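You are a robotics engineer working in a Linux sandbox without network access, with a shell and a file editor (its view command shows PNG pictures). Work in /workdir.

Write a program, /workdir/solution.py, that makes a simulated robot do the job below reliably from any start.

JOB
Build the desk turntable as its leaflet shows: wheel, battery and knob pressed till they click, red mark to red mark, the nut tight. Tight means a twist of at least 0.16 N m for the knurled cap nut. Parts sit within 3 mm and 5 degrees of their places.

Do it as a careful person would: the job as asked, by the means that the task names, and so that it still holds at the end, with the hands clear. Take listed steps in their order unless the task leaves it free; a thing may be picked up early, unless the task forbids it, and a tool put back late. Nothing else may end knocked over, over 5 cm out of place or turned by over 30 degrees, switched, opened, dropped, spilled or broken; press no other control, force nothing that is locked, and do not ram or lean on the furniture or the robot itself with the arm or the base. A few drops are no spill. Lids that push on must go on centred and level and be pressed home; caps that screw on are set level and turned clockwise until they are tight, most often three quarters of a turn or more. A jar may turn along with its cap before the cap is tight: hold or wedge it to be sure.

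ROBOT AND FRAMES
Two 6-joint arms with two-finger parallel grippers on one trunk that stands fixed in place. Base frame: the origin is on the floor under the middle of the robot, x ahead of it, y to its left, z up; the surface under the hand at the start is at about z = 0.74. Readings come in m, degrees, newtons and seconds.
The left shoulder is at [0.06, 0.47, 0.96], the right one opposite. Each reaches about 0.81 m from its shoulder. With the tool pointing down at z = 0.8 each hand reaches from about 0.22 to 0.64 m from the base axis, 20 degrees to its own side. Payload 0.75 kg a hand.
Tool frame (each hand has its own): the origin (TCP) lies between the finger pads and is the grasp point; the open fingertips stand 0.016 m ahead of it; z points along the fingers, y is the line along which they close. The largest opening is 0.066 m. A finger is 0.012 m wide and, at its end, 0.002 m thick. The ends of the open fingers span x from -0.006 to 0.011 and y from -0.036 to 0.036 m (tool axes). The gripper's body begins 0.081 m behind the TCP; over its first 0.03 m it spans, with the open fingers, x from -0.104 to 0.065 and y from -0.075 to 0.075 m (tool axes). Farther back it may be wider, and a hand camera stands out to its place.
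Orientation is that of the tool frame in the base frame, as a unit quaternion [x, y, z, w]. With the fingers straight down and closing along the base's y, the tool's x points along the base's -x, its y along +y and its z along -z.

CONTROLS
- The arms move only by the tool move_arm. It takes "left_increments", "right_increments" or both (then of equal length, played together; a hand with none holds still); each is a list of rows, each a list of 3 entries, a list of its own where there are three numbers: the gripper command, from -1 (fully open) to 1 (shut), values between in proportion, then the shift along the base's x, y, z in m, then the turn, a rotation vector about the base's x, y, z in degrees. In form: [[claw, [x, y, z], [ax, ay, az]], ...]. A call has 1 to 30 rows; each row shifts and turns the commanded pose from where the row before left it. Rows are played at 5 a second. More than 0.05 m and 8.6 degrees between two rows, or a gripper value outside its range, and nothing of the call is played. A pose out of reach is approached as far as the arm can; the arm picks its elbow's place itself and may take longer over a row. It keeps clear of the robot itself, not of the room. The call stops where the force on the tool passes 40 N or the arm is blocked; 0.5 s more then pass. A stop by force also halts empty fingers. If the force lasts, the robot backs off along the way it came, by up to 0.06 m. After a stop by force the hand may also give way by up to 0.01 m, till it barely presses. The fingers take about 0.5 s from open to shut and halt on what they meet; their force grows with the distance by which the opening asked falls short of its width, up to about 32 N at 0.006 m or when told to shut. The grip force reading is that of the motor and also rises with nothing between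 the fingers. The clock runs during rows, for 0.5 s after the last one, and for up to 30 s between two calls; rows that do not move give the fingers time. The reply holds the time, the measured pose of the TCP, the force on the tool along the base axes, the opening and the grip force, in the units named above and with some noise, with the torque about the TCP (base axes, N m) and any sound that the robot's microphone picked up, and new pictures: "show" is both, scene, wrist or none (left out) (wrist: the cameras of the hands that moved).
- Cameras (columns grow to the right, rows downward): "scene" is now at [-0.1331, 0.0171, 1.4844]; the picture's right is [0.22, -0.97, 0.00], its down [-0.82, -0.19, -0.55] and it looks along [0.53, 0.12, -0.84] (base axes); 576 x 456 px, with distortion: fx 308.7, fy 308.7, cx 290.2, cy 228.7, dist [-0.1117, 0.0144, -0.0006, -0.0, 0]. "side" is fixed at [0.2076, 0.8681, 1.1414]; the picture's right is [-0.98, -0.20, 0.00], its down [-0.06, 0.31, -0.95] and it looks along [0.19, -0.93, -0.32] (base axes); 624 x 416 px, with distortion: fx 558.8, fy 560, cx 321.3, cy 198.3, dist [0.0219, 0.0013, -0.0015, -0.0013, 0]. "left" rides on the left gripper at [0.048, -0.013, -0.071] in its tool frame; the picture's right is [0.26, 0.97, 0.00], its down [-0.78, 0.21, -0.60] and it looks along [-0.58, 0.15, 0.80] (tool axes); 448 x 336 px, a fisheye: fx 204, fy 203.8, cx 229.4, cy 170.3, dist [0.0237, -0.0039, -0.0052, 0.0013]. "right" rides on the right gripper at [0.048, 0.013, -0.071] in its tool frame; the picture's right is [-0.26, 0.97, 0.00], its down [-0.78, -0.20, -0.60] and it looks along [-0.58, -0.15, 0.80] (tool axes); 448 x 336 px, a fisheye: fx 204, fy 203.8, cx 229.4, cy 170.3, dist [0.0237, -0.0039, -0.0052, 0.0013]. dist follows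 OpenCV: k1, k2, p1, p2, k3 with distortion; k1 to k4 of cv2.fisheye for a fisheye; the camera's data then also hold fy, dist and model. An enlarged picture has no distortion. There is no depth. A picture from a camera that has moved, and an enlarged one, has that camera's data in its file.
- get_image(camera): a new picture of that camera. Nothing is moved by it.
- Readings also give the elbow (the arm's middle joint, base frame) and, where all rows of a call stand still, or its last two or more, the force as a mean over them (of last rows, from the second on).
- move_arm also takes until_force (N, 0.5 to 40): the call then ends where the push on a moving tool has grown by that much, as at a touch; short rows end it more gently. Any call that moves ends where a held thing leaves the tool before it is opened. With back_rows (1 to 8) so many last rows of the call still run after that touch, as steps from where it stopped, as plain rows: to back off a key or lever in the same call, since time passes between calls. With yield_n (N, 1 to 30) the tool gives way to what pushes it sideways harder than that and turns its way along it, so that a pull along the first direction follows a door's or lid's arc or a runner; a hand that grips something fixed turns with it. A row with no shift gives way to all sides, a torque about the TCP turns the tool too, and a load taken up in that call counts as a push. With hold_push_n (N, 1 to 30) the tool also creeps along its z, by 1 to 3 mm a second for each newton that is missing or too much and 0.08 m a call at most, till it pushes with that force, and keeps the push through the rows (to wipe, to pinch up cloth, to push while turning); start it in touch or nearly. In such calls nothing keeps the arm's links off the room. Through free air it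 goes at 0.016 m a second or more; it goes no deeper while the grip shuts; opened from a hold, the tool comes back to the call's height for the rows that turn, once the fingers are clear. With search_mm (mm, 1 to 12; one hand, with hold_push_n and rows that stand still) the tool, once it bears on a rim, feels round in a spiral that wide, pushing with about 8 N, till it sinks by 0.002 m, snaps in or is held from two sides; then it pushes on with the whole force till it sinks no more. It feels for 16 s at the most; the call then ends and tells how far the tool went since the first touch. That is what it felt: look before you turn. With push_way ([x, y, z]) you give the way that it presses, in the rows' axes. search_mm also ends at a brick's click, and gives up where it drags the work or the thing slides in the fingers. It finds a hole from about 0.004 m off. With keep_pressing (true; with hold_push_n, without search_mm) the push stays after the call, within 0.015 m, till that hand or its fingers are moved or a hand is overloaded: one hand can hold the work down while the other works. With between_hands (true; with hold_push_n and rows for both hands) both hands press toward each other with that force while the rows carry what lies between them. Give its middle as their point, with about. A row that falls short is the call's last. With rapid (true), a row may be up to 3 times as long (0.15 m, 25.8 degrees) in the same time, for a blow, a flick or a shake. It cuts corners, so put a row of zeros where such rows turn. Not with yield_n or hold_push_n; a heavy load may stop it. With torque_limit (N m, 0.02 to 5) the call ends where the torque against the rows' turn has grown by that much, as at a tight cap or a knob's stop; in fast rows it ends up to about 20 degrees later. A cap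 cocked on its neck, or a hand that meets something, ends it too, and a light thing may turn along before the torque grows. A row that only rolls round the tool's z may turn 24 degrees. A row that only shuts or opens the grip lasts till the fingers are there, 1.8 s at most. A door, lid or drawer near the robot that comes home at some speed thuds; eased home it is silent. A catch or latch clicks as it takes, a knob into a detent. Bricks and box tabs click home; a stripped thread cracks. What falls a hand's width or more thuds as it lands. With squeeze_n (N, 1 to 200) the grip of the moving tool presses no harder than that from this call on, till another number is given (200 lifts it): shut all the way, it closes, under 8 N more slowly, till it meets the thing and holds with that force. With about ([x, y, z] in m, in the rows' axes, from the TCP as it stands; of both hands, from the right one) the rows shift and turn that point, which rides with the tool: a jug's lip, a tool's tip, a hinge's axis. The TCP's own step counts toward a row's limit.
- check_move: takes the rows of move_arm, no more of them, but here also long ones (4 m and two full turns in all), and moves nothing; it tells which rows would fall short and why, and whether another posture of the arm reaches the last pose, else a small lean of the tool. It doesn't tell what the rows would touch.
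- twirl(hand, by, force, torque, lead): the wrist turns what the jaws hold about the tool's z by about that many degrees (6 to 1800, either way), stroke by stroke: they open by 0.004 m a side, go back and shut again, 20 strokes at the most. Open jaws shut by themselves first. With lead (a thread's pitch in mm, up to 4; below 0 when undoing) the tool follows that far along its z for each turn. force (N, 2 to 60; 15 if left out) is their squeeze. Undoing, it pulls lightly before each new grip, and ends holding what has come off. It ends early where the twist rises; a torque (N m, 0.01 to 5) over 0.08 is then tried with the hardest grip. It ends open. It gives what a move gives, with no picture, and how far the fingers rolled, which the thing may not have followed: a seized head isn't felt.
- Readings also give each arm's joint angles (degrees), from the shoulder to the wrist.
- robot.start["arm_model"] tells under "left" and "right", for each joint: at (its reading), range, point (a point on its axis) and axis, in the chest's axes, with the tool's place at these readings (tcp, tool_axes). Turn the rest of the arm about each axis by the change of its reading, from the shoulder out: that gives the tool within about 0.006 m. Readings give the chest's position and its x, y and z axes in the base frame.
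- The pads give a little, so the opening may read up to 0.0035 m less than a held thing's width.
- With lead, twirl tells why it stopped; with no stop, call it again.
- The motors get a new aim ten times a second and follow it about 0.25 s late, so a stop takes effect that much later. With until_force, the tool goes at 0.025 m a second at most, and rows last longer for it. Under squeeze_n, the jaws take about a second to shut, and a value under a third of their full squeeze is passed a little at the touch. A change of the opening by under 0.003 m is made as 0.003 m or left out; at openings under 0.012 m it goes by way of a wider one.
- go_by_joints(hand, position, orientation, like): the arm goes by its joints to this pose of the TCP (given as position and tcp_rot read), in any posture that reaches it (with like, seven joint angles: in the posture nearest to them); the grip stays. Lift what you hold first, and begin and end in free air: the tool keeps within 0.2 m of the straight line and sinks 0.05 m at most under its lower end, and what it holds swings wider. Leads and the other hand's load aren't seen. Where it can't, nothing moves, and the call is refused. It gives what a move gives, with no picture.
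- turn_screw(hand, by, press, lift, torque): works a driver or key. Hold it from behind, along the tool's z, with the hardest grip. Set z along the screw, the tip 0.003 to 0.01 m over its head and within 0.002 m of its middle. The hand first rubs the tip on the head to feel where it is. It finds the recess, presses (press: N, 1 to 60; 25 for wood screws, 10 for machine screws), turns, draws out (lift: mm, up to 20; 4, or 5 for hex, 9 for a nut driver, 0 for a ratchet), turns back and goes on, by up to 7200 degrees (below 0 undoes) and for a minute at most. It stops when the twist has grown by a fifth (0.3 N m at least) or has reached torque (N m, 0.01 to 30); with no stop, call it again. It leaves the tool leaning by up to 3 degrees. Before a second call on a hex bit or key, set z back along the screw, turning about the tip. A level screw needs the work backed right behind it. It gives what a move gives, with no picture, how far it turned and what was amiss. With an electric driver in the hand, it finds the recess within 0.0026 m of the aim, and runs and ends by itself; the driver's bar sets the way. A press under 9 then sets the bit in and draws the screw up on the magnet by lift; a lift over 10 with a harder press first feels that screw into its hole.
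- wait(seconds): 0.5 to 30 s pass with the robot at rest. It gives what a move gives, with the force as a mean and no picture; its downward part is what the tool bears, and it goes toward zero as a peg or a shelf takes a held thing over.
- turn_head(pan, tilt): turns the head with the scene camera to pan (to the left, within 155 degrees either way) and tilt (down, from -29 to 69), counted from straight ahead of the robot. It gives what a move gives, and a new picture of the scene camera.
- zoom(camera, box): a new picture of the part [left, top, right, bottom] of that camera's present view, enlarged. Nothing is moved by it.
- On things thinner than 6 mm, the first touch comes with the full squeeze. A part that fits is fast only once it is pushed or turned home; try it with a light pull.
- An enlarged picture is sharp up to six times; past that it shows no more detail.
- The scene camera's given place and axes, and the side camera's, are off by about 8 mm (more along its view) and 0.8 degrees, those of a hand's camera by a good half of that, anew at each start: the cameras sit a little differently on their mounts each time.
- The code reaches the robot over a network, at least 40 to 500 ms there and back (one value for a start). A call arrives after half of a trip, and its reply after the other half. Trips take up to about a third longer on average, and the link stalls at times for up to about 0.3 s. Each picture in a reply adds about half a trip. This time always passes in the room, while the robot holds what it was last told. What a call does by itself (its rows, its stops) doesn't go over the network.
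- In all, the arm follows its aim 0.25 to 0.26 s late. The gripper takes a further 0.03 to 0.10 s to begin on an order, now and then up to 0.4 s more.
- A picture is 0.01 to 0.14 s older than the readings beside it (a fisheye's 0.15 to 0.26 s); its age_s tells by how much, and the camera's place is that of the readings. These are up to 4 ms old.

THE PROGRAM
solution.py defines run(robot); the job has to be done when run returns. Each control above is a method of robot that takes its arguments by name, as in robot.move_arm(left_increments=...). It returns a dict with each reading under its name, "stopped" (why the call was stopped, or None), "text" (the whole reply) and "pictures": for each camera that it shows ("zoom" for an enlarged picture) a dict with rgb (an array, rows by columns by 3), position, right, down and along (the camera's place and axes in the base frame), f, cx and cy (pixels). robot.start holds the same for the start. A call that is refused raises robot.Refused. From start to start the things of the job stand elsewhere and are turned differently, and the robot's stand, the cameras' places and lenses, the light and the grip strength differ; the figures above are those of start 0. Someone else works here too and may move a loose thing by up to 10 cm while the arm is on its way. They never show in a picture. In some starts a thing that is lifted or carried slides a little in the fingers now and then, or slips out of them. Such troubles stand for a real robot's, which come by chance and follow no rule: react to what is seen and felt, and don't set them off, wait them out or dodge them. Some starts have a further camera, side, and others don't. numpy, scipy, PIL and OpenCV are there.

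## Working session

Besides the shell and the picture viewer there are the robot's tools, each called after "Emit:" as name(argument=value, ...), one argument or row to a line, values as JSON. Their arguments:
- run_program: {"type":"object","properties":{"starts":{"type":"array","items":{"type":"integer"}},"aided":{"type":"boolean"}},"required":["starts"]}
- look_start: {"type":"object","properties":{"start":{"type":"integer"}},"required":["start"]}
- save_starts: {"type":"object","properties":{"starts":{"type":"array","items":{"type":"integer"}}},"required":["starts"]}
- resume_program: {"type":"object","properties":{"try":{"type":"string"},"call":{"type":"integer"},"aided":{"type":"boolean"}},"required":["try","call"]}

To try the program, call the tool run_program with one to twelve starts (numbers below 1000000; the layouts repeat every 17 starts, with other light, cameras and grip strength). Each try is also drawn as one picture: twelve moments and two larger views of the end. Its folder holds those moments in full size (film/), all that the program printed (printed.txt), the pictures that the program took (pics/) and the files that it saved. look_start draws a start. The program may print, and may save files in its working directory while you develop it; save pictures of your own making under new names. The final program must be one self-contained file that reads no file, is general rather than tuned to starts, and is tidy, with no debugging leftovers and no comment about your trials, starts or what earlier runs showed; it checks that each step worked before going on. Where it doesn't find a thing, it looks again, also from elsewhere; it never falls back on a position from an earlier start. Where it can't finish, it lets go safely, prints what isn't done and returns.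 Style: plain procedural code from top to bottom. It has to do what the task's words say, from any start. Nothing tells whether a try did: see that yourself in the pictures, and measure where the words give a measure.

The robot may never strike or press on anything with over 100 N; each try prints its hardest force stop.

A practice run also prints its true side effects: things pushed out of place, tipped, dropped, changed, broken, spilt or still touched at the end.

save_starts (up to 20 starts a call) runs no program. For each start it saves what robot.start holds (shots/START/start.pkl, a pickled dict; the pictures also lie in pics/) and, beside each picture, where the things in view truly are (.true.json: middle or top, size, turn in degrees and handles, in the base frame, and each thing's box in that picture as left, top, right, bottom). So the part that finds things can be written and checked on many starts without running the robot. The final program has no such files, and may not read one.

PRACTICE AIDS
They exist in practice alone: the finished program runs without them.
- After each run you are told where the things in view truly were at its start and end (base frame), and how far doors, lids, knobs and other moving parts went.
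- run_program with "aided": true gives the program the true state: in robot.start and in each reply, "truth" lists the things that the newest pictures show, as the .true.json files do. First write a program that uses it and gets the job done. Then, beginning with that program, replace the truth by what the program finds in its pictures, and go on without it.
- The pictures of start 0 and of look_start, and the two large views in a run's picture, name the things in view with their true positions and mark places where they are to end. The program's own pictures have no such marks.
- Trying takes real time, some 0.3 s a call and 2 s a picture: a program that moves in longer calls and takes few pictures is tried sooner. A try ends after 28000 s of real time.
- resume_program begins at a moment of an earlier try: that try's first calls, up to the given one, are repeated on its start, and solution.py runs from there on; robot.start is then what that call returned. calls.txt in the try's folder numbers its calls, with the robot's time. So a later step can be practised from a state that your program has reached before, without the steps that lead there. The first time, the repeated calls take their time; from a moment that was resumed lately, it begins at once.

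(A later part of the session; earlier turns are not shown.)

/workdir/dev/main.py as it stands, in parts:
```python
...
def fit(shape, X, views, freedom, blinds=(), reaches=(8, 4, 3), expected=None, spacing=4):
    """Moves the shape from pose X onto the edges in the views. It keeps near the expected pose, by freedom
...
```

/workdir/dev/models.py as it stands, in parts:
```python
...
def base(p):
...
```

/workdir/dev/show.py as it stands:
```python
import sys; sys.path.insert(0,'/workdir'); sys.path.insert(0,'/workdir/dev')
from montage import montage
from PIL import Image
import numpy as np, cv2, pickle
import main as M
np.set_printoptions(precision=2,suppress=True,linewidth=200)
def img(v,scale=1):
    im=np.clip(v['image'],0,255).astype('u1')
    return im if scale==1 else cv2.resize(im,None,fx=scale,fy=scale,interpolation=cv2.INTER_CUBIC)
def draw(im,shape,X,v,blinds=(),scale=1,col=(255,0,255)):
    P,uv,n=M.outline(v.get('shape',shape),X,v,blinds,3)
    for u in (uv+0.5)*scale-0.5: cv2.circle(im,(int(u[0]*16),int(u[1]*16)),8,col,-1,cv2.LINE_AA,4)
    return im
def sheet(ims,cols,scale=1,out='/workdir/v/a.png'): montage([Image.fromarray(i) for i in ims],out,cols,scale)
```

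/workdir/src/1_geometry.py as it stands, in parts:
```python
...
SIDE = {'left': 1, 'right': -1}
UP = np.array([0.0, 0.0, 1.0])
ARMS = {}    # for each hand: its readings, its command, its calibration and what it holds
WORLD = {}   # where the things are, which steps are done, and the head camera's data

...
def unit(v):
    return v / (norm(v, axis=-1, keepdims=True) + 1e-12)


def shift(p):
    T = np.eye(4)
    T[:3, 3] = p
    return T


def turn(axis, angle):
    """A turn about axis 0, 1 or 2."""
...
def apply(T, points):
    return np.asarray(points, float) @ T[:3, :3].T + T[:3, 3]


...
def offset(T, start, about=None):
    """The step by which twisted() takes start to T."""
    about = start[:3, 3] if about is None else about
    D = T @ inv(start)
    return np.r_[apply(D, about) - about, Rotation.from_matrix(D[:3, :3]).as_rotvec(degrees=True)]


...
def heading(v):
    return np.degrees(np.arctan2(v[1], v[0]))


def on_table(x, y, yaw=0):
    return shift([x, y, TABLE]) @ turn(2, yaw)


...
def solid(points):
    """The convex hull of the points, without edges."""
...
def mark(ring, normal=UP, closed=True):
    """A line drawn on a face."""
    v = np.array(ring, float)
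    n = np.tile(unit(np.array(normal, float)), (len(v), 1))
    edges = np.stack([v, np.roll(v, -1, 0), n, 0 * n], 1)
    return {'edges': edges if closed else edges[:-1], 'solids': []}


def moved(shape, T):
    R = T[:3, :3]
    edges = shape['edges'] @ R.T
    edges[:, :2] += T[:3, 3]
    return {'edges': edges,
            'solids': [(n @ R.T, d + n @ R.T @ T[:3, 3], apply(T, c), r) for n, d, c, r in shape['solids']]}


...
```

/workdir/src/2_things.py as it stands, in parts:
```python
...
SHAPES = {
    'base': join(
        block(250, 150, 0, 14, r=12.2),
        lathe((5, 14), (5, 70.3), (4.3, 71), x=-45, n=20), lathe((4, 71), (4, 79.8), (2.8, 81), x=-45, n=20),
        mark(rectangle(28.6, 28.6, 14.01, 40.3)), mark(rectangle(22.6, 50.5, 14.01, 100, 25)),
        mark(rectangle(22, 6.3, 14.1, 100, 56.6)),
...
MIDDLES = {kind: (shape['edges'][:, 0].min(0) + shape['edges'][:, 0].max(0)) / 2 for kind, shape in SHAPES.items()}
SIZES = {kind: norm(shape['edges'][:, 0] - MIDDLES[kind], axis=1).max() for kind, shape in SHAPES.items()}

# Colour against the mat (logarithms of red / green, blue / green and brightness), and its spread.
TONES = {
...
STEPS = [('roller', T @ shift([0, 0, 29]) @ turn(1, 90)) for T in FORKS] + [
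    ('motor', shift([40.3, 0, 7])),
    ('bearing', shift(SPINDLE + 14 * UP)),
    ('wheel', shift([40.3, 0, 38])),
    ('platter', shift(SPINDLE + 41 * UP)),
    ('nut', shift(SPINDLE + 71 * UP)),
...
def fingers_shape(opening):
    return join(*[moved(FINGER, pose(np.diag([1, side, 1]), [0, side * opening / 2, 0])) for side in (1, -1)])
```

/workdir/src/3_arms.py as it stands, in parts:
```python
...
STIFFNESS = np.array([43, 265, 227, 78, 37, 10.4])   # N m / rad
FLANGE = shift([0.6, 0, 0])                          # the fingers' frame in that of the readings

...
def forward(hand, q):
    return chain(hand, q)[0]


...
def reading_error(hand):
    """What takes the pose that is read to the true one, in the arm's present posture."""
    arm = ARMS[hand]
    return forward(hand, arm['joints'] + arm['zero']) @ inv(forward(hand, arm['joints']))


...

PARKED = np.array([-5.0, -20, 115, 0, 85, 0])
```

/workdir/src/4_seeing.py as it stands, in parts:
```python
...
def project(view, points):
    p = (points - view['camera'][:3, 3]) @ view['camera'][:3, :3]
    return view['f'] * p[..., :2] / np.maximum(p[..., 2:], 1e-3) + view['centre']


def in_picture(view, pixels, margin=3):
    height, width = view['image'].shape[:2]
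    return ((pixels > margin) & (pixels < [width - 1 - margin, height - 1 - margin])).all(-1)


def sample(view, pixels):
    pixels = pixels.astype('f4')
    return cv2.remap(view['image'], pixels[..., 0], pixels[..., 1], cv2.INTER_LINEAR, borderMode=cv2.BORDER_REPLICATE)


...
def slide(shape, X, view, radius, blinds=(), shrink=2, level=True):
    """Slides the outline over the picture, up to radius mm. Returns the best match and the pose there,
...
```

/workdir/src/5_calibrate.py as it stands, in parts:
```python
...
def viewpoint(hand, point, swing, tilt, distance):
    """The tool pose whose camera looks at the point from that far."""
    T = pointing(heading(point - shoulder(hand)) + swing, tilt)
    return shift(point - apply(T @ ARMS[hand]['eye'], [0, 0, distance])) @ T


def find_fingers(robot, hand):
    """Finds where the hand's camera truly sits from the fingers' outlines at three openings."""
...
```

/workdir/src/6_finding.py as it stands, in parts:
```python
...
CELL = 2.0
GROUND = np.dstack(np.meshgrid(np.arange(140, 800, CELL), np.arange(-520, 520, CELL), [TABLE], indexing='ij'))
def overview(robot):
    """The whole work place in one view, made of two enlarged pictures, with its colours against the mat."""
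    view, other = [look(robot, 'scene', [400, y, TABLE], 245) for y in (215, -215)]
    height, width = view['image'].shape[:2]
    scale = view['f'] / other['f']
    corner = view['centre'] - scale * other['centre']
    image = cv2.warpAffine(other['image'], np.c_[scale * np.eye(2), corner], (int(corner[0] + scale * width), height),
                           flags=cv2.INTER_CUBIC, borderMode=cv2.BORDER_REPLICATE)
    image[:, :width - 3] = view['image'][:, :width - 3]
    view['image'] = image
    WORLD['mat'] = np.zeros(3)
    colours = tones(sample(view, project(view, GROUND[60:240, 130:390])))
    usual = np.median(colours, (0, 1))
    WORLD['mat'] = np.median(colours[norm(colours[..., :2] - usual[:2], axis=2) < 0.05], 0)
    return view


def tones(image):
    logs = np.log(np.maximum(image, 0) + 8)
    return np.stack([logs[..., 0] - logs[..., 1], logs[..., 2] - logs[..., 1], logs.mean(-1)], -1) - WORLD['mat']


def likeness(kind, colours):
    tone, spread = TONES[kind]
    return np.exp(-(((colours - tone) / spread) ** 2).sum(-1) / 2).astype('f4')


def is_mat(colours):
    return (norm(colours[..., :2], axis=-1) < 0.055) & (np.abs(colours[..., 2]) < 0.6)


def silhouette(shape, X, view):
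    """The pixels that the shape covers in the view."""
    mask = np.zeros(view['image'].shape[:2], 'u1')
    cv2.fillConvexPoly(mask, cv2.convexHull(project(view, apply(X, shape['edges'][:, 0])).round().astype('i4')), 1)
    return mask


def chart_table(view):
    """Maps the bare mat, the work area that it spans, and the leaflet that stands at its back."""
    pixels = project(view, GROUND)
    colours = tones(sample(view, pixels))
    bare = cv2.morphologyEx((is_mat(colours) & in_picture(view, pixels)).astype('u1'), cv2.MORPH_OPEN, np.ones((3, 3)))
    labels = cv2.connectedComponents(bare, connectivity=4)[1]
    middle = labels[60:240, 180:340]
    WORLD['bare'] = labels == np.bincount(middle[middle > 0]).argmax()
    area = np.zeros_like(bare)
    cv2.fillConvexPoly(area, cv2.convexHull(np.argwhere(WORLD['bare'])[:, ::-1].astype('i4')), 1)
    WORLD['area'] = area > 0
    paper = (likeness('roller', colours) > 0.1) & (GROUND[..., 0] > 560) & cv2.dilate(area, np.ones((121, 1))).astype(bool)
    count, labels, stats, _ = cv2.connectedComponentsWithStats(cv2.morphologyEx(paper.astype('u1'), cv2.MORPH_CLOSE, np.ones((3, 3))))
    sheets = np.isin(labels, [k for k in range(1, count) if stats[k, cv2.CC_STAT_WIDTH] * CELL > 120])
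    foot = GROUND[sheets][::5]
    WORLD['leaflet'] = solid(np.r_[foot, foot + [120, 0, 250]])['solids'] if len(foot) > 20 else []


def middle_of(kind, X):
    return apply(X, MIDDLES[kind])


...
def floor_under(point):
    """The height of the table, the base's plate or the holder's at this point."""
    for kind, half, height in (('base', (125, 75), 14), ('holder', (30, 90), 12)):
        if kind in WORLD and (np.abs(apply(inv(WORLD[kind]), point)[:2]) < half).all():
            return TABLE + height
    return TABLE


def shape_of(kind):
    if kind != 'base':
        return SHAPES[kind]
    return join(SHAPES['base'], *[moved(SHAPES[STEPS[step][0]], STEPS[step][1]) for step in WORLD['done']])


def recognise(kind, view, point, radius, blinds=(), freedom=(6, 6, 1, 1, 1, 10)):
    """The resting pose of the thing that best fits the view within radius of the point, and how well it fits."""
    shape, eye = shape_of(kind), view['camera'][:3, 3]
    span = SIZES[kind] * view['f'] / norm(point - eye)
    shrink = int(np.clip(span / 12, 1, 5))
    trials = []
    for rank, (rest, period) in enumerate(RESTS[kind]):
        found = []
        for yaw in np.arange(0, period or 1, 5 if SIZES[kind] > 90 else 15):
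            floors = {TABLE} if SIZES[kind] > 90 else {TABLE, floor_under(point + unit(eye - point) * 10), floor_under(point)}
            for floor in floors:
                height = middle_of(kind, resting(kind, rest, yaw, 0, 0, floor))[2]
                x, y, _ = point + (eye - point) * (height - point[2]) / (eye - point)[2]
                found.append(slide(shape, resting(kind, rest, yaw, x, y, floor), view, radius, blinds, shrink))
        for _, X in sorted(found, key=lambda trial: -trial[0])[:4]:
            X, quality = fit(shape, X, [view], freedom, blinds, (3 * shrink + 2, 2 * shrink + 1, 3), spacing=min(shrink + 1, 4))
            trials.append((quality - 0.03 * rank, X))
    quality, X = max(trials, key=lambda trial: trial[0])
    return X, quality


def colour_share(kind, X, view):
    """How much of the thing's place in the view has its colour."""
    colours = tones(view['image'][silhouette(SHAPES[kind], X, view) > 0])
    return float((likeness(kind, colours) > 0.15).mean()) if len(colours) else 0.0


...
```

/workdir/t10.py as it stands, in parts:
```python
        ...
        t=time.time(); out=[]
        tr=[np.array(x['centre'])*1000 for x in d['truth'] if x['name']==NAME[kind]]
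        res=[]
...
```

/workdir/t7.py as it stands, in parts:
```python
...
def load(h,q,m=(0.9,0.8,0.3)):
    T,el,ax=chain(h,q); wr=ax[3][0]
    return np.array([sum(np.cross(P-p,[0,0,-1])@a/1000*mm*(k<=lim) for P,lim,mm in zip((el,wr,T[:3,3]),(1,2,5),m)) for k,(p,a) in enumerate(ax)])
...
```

View /workdir/v/a.png

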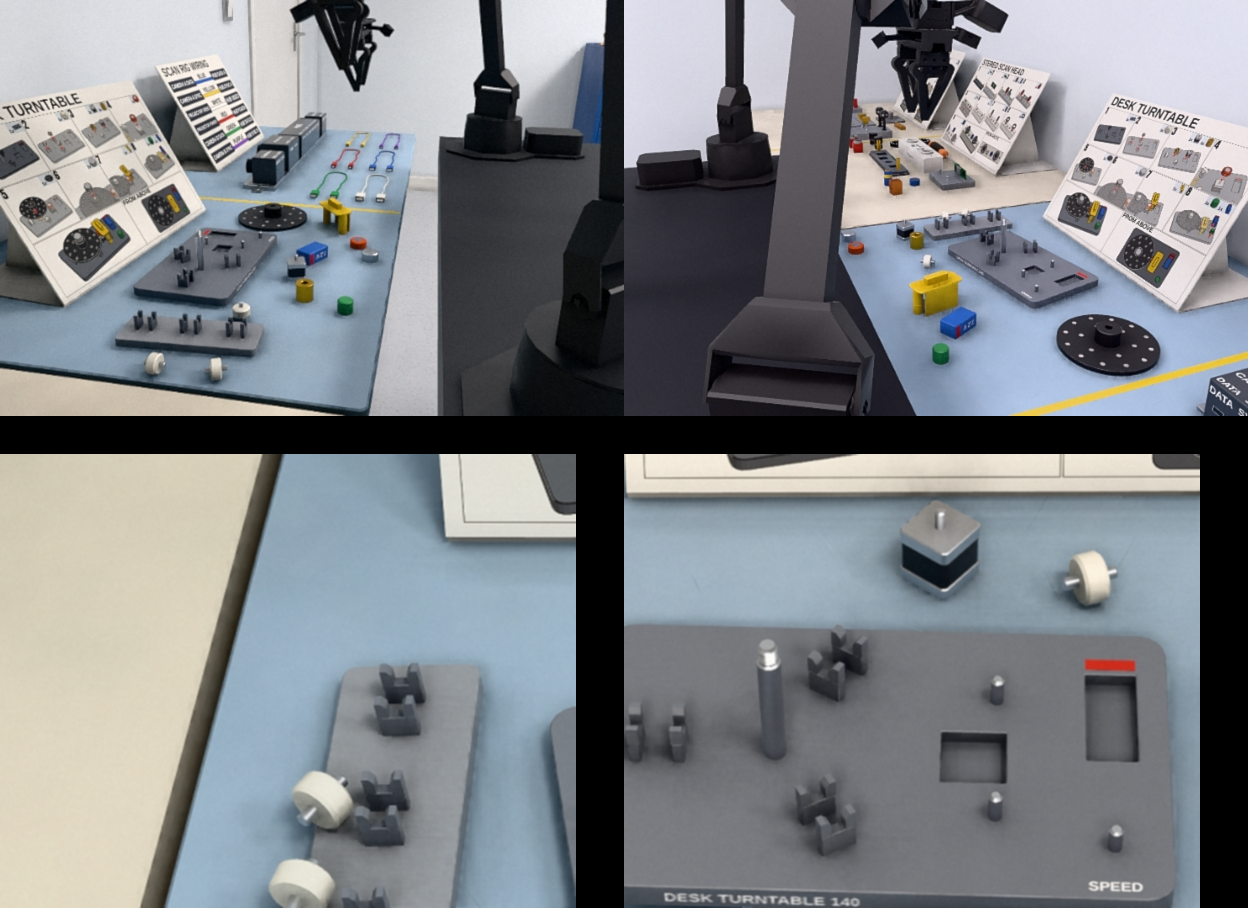

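```bash
cd /workdir; sed -i "s/for x in d\['truth'\] if x\['name'\]==NAME\[kind\]\]/for x in d['truth']+things(s%17) if x['name']==NAME[kind]]+[np.array([389,300,756])]*(kind=='holder')/" t10.py; python3 t10.py
```

```text
18 chart 0.06
   base *q0.86 c0.87 e8 0.2s
   holder *q0.58 c0.74 e10 | *q0.77 c0.76 e8 0.2s
   platter *q0.89 c0.89 e8 | *q0.89 c0.89 e7 0.1s
   guard *q0.83 c0.84 e9 | q0.56 c0.29 0.1s
   battery *q0.84 c0.90 e8 | q0.63 c0.19 | q0.68 c0.08 0.3s
   wheel *q0.77 c0.63 e10 | q0.70 c0.04 | q0.76 c0.17 | q0.68 c0.01 | q0.76 c0.06 0.4s
   knob *q0.87 c0.66 e9 | q0.63 c0.25 | q0.50 c0.12 0.1s
   bearing *q0.87 c0.76 e8 | q0.63 c0.51 | q0.77 c0.60 | q0.78 c0.61 | q0.25 c0.24 0.2s
   motor q0.62 c0.83 | q0.60 c0.88 | q0.72 c0.95 | *q0.79 c0.30 e9 | q0.64 c0.72 0.4s
   roller q0.46 c0.88 | q0.38 c1.00 | q0.37 c1.00 | q0.37 c1.00 | q0.29 c1.00 0.4s
   nut q0.61 c0.88 | *q0.89 c0.67 e10 | q0.62 c0.16 | q0.57 c0.21 | q0.52 c0.02 0.2s
20 chart 0.05
   base *q0.80 c0.86 e16 0.2s
   holder *q0.59 c0.78 e14 | q0.43 c0.24 0.2s
   platter *q0.84 c0.87 e17 | q0.42 c0.59 0.1s
   guard *q0.80 c0.84 e14 | q0.47 c0.09 0.1s
   battery *q0.82 c0.90 e15 | q0.60 c0.16 | q0.68 c0.09 0.3s
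   wheel *q0.79 c0.63 e13 | *q0.79 c0.63 e13 | q0.68 c0.07 | q0.75 c0.13 | q0.64 c0.07 0.3s
   knob *q0.87 c0.64 e15 | q0.69 c0.25 | q0.53 c0.10 0.1s
   bearing *q0.81 c0.78 e15 | q0.76 c0.58 | q0.70 c0.63 | q0.40 c0.29 | q0.58 c0.36 0.2s
   motor q0.63 c0.98 | q0.65 c0.87 | q0.61 c0.57 | q0.68 c0.70 | *q0.76 c0.32 e16 0.4s
   roller q0.50 c0.88 | q0.38 c0.98 | q0.44 c0.86 | q0.50 c0.71 | q0.32 c0.98 0.4s
   nut *q0.69 c0.64 e14 | q0.60 c0.75 | q0.73 c0.16 | q0.56 c0.36 | q0.57 c0.14 0.2s
22 chart 0.05
   base *q0.82 c0.87 e5 0.2s
   holder *q0.79 c0.85 e5 | *q0.80 c0.85 e5 0.2s
   platter *q0.84 c0.88 e6 | q0.46 c0.59 0.1s
   guard *q0.78 c0.73 e6 | *q0.78 c0.73 e6 0.1s
   battery *q0.82 c0.95 e5 | q0.65 c0.12 | q0.58 c0.02 0.3s
   wheel *q0.82 c0.66 e5 | q0.78 c0.14 | q0.65 c0.04 | q0.72 c0.09 | q0.60 c0.11 0.3s
   knob *q0.89 c0.74 e6 | q0.47 c0.11 | q0.66 c0.13 0.1s
   bearing *q0.85 c0.77 e4 | q0.73 c0.46 | q0.66 c0.56 | q0.72 c0.62 | q0.34 c0.22 0.2s
   motor q0.64 c0.81 | q0.66 c0.87 | q0.74 c0.92 | q0.72 c0.92 | *q0.75 c0.43 e7 0.4s
   roller q0.41 c0.77 | q0.47 c0.97 | q0.52 c0.85 | q0.57 c0.76 | q0.49 c0.63 0.4s
   nut *q0.73 c0.68 e4 | q0.65 c0.73 | q0.65 c0.73 | q0.57 c0.20 | q0.57 c0.17 0.2s
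30 chart 0.05
   base *q0.77 c0.87 e6 0.2s
   holder *q0.74 c0.89 e7 | q0.45 c0.20 0.2s
   platter *q0.68 c0.84 e7 | q0.44 c0.39 0.1s
   guard *q0.72 c0.69 e5 | q0.48 c0.07 0.1s
   battery *q0.83 c0.84 e6 | q0.67 c0.13 0.2s
   wheel *q0.80 c0.68 e6 | q0.65 c0.14 | q0.79 c0.23 | q0.77 c0.08 | q0.81 c0.12 0.3s
   knob *q0.85 c0.66 e5 | q0.75 c0.32 | q0.46 c0.09 0.1s
   bearing *q0.85 c0.74 e9 | q0.75 c0.60 | q0.76 c0.60 | q0.74 c0.22 | q0.34 c0.30 0.2s
   motor q0.67 c0.78 | q0.70 c0.85 | q0.65 c0.88 | q0.70 c0.92 | *q0.79 c0.23 e3 0.4s
   roller q0.48 c0.81 | q0.33 c1.00 | q0.19 c1.00 | q0.37 c0.79 | q0.31 c1.00 0.4s
   nut *q0.72 c0.62 e3 | q0.62 c0.65 | q0.46 c0.62 | q0.58 c0.53 | q0.52 c0.41 0.2s
```

View /workdir/v/a.png

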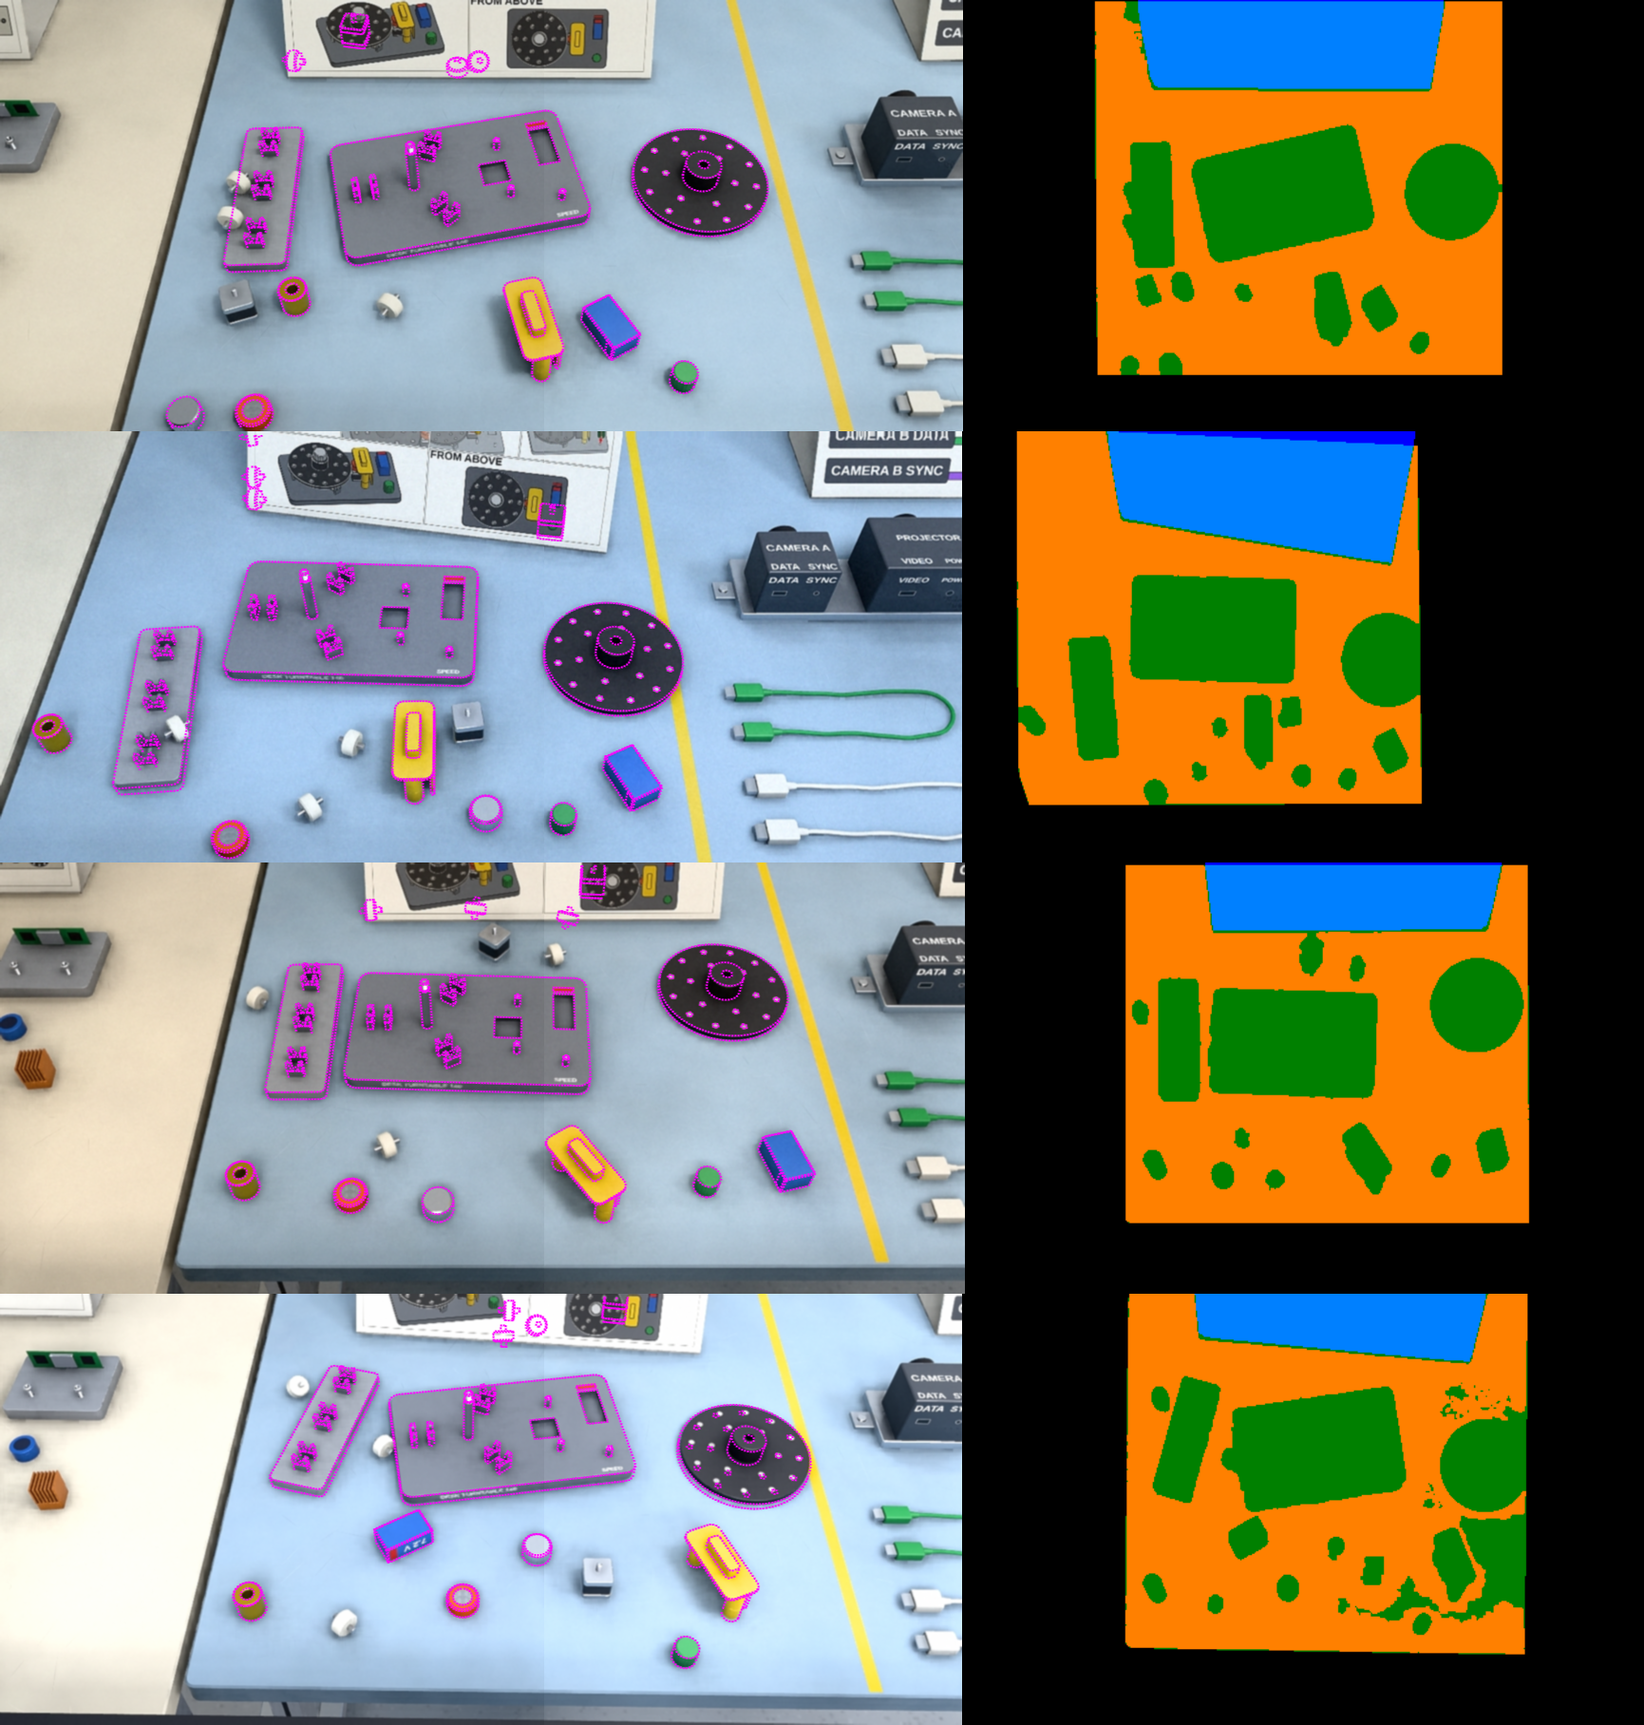

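```bash
cd /workdir; python3 - <<'EOF'
s=open('src/6_finding.py').read()
s=s.replace("""    image[:, :width - 3] = view['image'][:, :width - 3]
""","""    seam = np.s_[:, width - 8:width - 3]
    image *= np.median((view['image'][seam] + 1) / (image[seam] + 1))
    image[:, :width - 3] = view['image'][:, :width - 3]
""")
s=s.replace("""    return (norm(colours[..., :2], axis=-1) < 0.055) & (np.abs(colours[..., 2]) < 0.6)
""","""    glare = np.clip(colours[..., 2], 0, 0.06)
    return (np.abs(colours[..., 0]) < 0.05) & (np.abs(colours[..., 1] + glare) < 0.05 + glare) & (colours[..., 2] > -0.6)
""")
a=s.index("    WORLD['bare'] = labels"); b=s.index("def middle_of")
s=s[:a]+"""    cells = np.argwhere(labels == np.bincount(middle[middle > 0]).argmax())
    area = cv2.fillConvexPoly(np.zeros_like(bare), cv2.convexHull(cells[:, ::-1].astype('i4')), 1)
    paper = (likeness('roller', colours) > 0.1) & (GROUND[..., 0] > 560) & (cv2.dilate(area, np.ones((121, 1))) > 0)
    count, labels, stats, _ = cv2.connectedComponentsWithStats(paper.astype('u1'))
    cells = np.argwhere(np.isin(labels, [k for k in range(1, count) if stats[k, cv2.CC_STAT_WIDTH] * CELL > 120]))
    WORLD['leaflet'] = []
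    if len(cells):
        corners = cv2.convexHull(cells[:, ::-1].astype('i4'))[:, 0]
        foot = GROUND[corners[:, 1], corners[:, 0]]
        WORLD['leaflet'] = solid(np.r_[foot, foot + [120, 0, 250]])['solids']
        cv2.fillConvexPoly(area, corners, 0)
    WORLD['area'] = area


def kind_of(name):
    return name.split()[0]


"""+s[b:]
s=s.replace("if kind in WORLD and (np.abs(apply(inv(WORLD[kind]), point)[:2]) < half).all():","if kind in THINGS and (np.abs(apply(inv(THINGS[kind]), point)[:2]) < half).all():")
s=s.replace("5 if SIZES[kind] > 90 else 15","5 if SIZES[kind] > 60 else 15")
a=s.index("def colour_share")
s=s[:a]+'''def colour_match(kind, X, view):
    """How well the thing's colour fills its place in the view and ends there, from 0 to 1."""
    inside = silhouette(SHAPES[kind], X, view)
    if not inside.any():
        return 0.0
    reach = 2 * int(np.sqrt(inside.sum()) / 12) + 5
    ring = cv2.dilate(inside, np.ones((reach, reach))) - cv2.dilate(inside, np.ones((3, 3)))
    within, around = [(likeness(kind, tones(view['image'][mask > 0])) > 0.15).mean() for mask in (inside, ring)]
    return min(within / (0.2 if kind in ('motor', 'base') else 0.55), 1) * (1 - around)


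def candidates(kind, view, count):
    """The places in the work area, not taken by other things, that have most of the thing's colour."""
    plates = ('base', 'holder') if kind not in ('holder', 'nut') else ()
    taken = [moved(SHAPES[kind_of(name)], X) for name, X in THINGS.items() if name not in plates]
    taken += [moved(SHAPES[STEPS[step][0]], THINGS['base'] @ STEPS[step][1]) for step in WORLD['done'] if 'base' in THINGS]
    free = np.ones(view['image'].shape[:2], 'u1')
    for shape in taken:
        free &= 1 - silhouette(shape, np.eye(4), view)
    height = np.clip(MIDDLES[kind][2], 12, 14 if SIZES[kind] > 60 else 35)
    pixels = project(view, GROUND + height * UP)
    free = cv2.remap(cv2.erode(free, np.ones((5, 5))), *pixels.astype('f4').transpose(2, 0, 1), cv2.INTER_NEAREST)
    score = likeness(kind, tones(sample(view, pixels))) * free * WORLD['area']
    score = cv2.GaussianBlur(score, (0, 0), SIZES[kind] / CELL / 3)
    peaks = np.argwhere((score >= cv2.dilate(score, np.ones((9, 9)))) & (score > 0.04))
    peaks = peaks[np.argsort(-score[tuple(peaks.T)])[:count]]
    return [GROUND[i, j] + height * UP for i, j in peaks]


def read_label(X, view):
    """Turns the battery's pose so that its red mark is where the view shows it, or else out of sight.
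    Also tells whether the view has shown the mark."""
    spots = np.array([[[x, y, 30] for x in (-5, 0, 5) for y in (17, 19, 21)]])
    trials = []
    for k, flip in enumerate((np.eye(4), turn(2, 180), turn(1, 180), turn(0, 180))):
        Y = X @ shift(MIDDLES['battery']) @ flip @ shift(-MIDDLES['battery'])
        points = apply(Y, spots)
        facing = unit(view['camera'][:3, 3] - points[0, 4]) @ Y[:3, 2]
        rgb = sample(view, project(view, points))[0]
        red = np.mean(rgb[:, 0] > 1.15 * rgb[:, 1:].max(1) + 5)
        trials.append((1 + red if red > 0.3 and facing > 0 else -max(facing - 0.15, 0) - 0.01 * k, Y))
    score, X = max(trials, key=lambda trial: trial[0])
    return X, score > 1


def search(robot, name, view):
    """Looks for a thing all over the work area, and closely at the likeliest places."""
    kind = kind_of(name)
    trials = []
    for point in candidates(kind, view, 2 if SIZES[kind] > 40 else 4):
        X, quality = recognise(kind, view, point, 0.6 * SIZES[kind])
        trials.append((quality * colour_match(kind, X, view), X))
    for score, X in sorted(trials, key=lambda trial: -trial[0]):
        if score > 0.25:
            close = look(robot, 'scene', middle_of(kind, X), max(SIZES[kind], 100))
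            X, quality = recognise(kind, close, middle_of(kind, X), 8, obstacles(but='base' if kind == 'base' else None))
            if quality * colour_match(kind, X, close) > 0.35:
                THINGS[name] = read_label(X, close)[0] if kind == 'battery' else X
                return


def obstacles(but=None):
    """The solids of all things but the one named."""
    return [body for name, X in THINGS.items() if name != but for body in moved(shape_of(kind_of(name)), X)['solids']]


def still_there(name, view):
    kind, X = kind_of(name), THINGS[name]
    Y, quality = fit(shape_of(kind), X, [view], (4, 4, 0.5, 0.5, 0.5, 3), obstacles(but=name), (5, 3), spacing=3)
    moved_by = norm(apply(Y, SHAPES[kind]['edges'][:, 0]) - apply(X, SHAPES[kind]['edges'][:, 0]), axis=1).max()
    return quality > 0.55 and moved_by < 5 and colour_match(kind, Y, view) > 0.4


def survey(robot):
    """Parks the arms and brings the places of the things up to date."""
    for hand in SIDE:
        park(robot, hand)
    view = overview(robot)
    chart_table(view)
    for name in [name for name in THINGS if not still_there(name, view)]:
        del THINGS[name]
    for name in NAMES:
        if name not in THINGS and name not in WORLD['done'].values():
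            search(robot, name, view)


'''
open('src/6_finding.py','w').write(s)
s=open('src/1_geometry.py').read()
s=s.replace("WORLD = {}   # where the things are, which steps are done, and the head camera's data","THINGS = {}  # the pose of each thing that lies on the table\nWORLD = {}   # the work area, the head camera's data, and the part that went into each finished step")
open('src/1_geometry.py','w').write(s)
s=open('src/2_things.py').read()
s=s.replace("# Colour against the mat","NAMES = ['base', 'platter', 'holder', 'guard', 'battery', 'wheel', 'knob', 'bearing', 'motor',\n         'roller 1', 'roller 2', 'roller 3', 'nut']\n\n# Colour against the mat")
open('src/2_things.py','w').write(s)
s=open('src/3_arms.py').read()
s=s.replace("\n\nPARKED = np.array([-5.0, -20, 115, 0, 85, 0])\n","")
s=s.replace("FLANGE = shift","PARKED = np.array([-5.0, -20, 115, 0, 85, 0])\nFLANGE = shift")
open('src/3_arms.py','w').write(s)
EOF
git mv 2>/dev/null; mv src/6_finding.py src/5_finding.py; mv src/5_calibrate.py src/7_calibrate.py
cat >> src/7_calibrate.py <<'EOF'
def solve_zeros(sightings, base):
    """Finds the joints' zero errors and the base's pose from sightings of the base. Returns the worst misfit too."""
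    def misfits(x):
        zeros, X = {'left': x[:6], 'right': x[6:12]}, on_table(*x[12:15]) @ shift(UP * x[15])
        errors = [offset(forward(hand, q + zeros[hand]) @ FLANGE, X @ tool) for hand, q, tool in sightings]
        priors = np.r_[x[:12] / np.tile([1, 1, 1, 4, 4, 4], 2), (x[12:14] - base[:2, 3]) / 12, x[15] / 2]
        return np.r_[np.ravel(np.array(errors) * [1, 1, 1, 4, 4, 4]), priors]

    result = least_squares(misfits, np.r_[np.zeros(12), base[:2, 3], heading(base[:, 0]), 0])
    ARMS['left']['zero'], ARMS['right']['zero'] = result.x[:6], result.x[6:12]
    return on_table(*result.x[12:15]) @ shift(UP * result.x[15]), np.abs(result.fun[:6 * len(sightings)]).max()


def sight_base(view, X, radius, blinds=()):
    """The base's pose in a hand's view, sought within radius of X, and how well it fits."""
    shape, freedom = shape_of('base'), (30, 30, 30, 5, 5, 5)
    trials = []
    for yaw in (0, -5, 5):
        start = slide(shape, X @ turn(2, yaw), view, radius, blinds, 4, level=False)[1]
        trials.append(fit(shape, start, [view], freedom, blinds, (16, 8, 4, 3, 3)))
        if trials[-1][1] > 0.7:
            break
    return max(trials, key=lambda trial: trial[1])


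def calibrate(robot):
    """Calibrates the fingers, the joints and the head camera by views of the base. Tells whether they agree."""
    seen, sightings = THINGS['base'], []
    for hand in SIDE:
        for k, (swing, tilt, distance) in enumerate([(0, 10, 350), (-35, 15, 290), (0, 25, 360), (35, 15, 290)]):
            centre = apply(THINGS['base'], 14 * UP)
            travel(robot, hand, viewpoint(hand, centre, swing, tilt, distance))
            if k == 0 and find_fingers(robot, hand) < 0.7:
                return False
            view = look(robot, hand, centre, 170)
            X, quality = sight_base(view, THINGS['base'], 50)
            if quality < 0.55:
                return False
            sightings.append((hand, ARMS[hand]['joints'], inv(X) @ view['tool']))
            THINGS['base'], misfit = solve_zeros(sightings, seen)
        park(robot, hand)
    view = look(robot, 'scene', apply(seen, 14 * UP), 130)
    X, quality = fit(SHAPES['base'], seen, [view], (10, 10, 10, 0.6, 0.6, 0.6), reaches=(8, 4, 3, 3))
    if quality < 0.55 or misfit > 4:
        return False
    WORLD['head fix'] = inv(view['given']) @ THINGS['base'] @ inv(X) @ view['camera']
    return True


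EOF
./build.sh
cat > t10.py <<'EOF'
import sys,time; sys.path.insert(0,'/workdir/dev')
from show import *; from truth import things
ims=[]
for s in (18,20,22,30):
    d=pickle.load(open(f'/workdir/runs/009_start{s}/data.pkl','rb')); W=M.WORLD; W.clear(); W['done']={}; M.THINGS.clear()
    it=iter(d['wide'])
    def look(r,c,p,rad):
        if rad>200: return next(it)
        vs=[v for v in d['near'] if M.in_picture(v,M.project(v,p),40) and rad<=100]
        return vs[0] if vs else V[0]
    V=[]; M.look=look; M.park=lambda *a:0; ov=M.__dict__.setdefault('ov',M.overview); M.overview=lambda r:(V.append(ov(r)),V[0])[1]
    t=time.time(); M.survey(None); im=img(V[0]); print(s,round(time.time()-t,1),'missing',[n for n in M.NAMES if n not in M.THINGS],'not still',[n for n in M.THINGS if not M.still_there(n,V[0])])
    for n,X in M.THINGS.items(): draw(im,M.SHAPES[M.kind_of(n)],X,V[0],M.obstacles(n))
    ims.append(im)
    # calibration offline
    seen=M.THINGS['base']; S=[]
    for h in M.SIDE: M.ARMS[h]=d[h+' arm']; M.ARMS[h]['zero']=np.zeros(6)
    B=seen
    for h in M.SIDE:
        for v in d[h]:
            M.ARMS[h]['joints']=v['joints']; D=M.reading_error(h); v['camera']=D@v['camera']; v['tool']=D@v['tool']; v['blinds']=M.moved(M.fingers_shape(66),v['tool'])['solids']
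            t=time.time(); X,q=M.sight_base(v,B,50); S.append((h,v['joints'],M.inv(X)@v['tool'])); e=M.offset(X,B); B,mis=M.solve_zeros(S,seen); print(f'   q{q:.2f} |{np.linalg.norm(e[:3]):.1f}mm {np.linalg.norm(e[3:]):.1f}deg| mis{mis:.1f}',end='')
        print('\n  ',M.ARMS[h]['zero'])
    print('  base',B[:3,3],M.heading(B[:,0]),[ (t['centre'],t['yaw']) for t in d['truth'] if 'base' in t['name']])
sheet(ims,2,0.95)
EOF
python3 t10.py
```

```text
18 4.6 missing [] not still ['motor']
   q0.81 |10.4mm 4.6deg| mis0.1   q0.76 |4.2mm 0.5deg| mis0.7   q0.83 |1.6mm 0.5deg| mis1.0   q0.85 |1.9mm 0.4deg| mis1.1
   [ 0.91  0.19  0.19 -3.49 -0.78 -0.23]
   q0.74 |15.4mm 4.2deg| mis1.0   q0.81 |1.5mm 0.3deg| mis1.1   q0.81 |3.0mm 0.2deg| mis1.1   q0.77 |1.4mm 0.3deg| mis1.2
   [-0.71 -0.12  0.12  1.24  1.94  3.04]
  base [496.52  29.55 738.62] -78.25340034427674 [([0.5, 0.032, 0.781], -78.0)]
20 4.8 missing [] not still []
   q0.81 |21.1mm 6.0deg| mis0.1   q0.77 |7.0mm 1.1deg| mis0.6   q0.78 |3.2mm 0.6deg| mis0.8   q0.81 |1.2mm 0.3deg| mis0.8
   [-0.95  0.06  0.05  3.61 -0.37  1.43]
   q0.83 |16.0mm 3.2deg| mis0.9   q0.85 |1.2mm 0.4deg| mis1.0   q0.85 |1.2mm 0.4deg| mis1.0   q0.82 |2.5mm 0.4deg| mis1.0
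   [-0.05 -0.2   0.42  1.26 -2.2  -3.07]
  base [495.73 118.83 738.09] -91.70093830797249 [([0.493, 0.116, 0.781], -92.0)]
22 4.5 missing [] not still ['motor']
   q0.84 |9.4mm 3.4deg| mis0.0   q0.79 |2.6mm 0.4deg| mis0.9   q0.84 |2.3mm 0.5deg| mis0.8   q0.85 |1.8mm 0.5deg| mis1.3
   [-0.48 -0.29  0.31  2.03  0.23  1.11]
   q0.74 |8.2mm 1.3deg| mis1.3   q0.81 |1.2mm 0.3deg| mis1.3   q0.80 |1.5mm 0.2deg| mis1.3   q0.77 |2.2mm 0.7deg| mis1.4
   [ 0.21 -0.08  0.32 -0.57  0.61  1.19]
  base [514.01   8.47 738.81] -92.1358304321745 [([0.517, 0.01, 0.781], -92.0)]
30 4.4 missing [] not still []
   q0.78 |28.7mm 6.5deg| mis0.1   q0.72 |3.1mm 0.4deg| mis0.6   q0.78 |3.2mm 0.2deg| mis1.0   q0.80 |1.7mm 0.2deg| mis1.0
   [-0.82 -0.09  0.63  1.59  1.68  4.03]
   q0.81 |18.7mm 3.8deg| mis1.0   q0.83 |0.9mm 0.2deg| mis1.1   q0.85 |1.9mm 0.2deg| mis1.1   q0.78 |1.8mm 0.6deg| mis1.1
   [ 1.71  0.16  0.29 -1.92 -3.26 -0.54]
  base [552.27 -19.21 738.07] -79.6583253575908 [([0.551, -0.027, 0.781], -81.0)]
```

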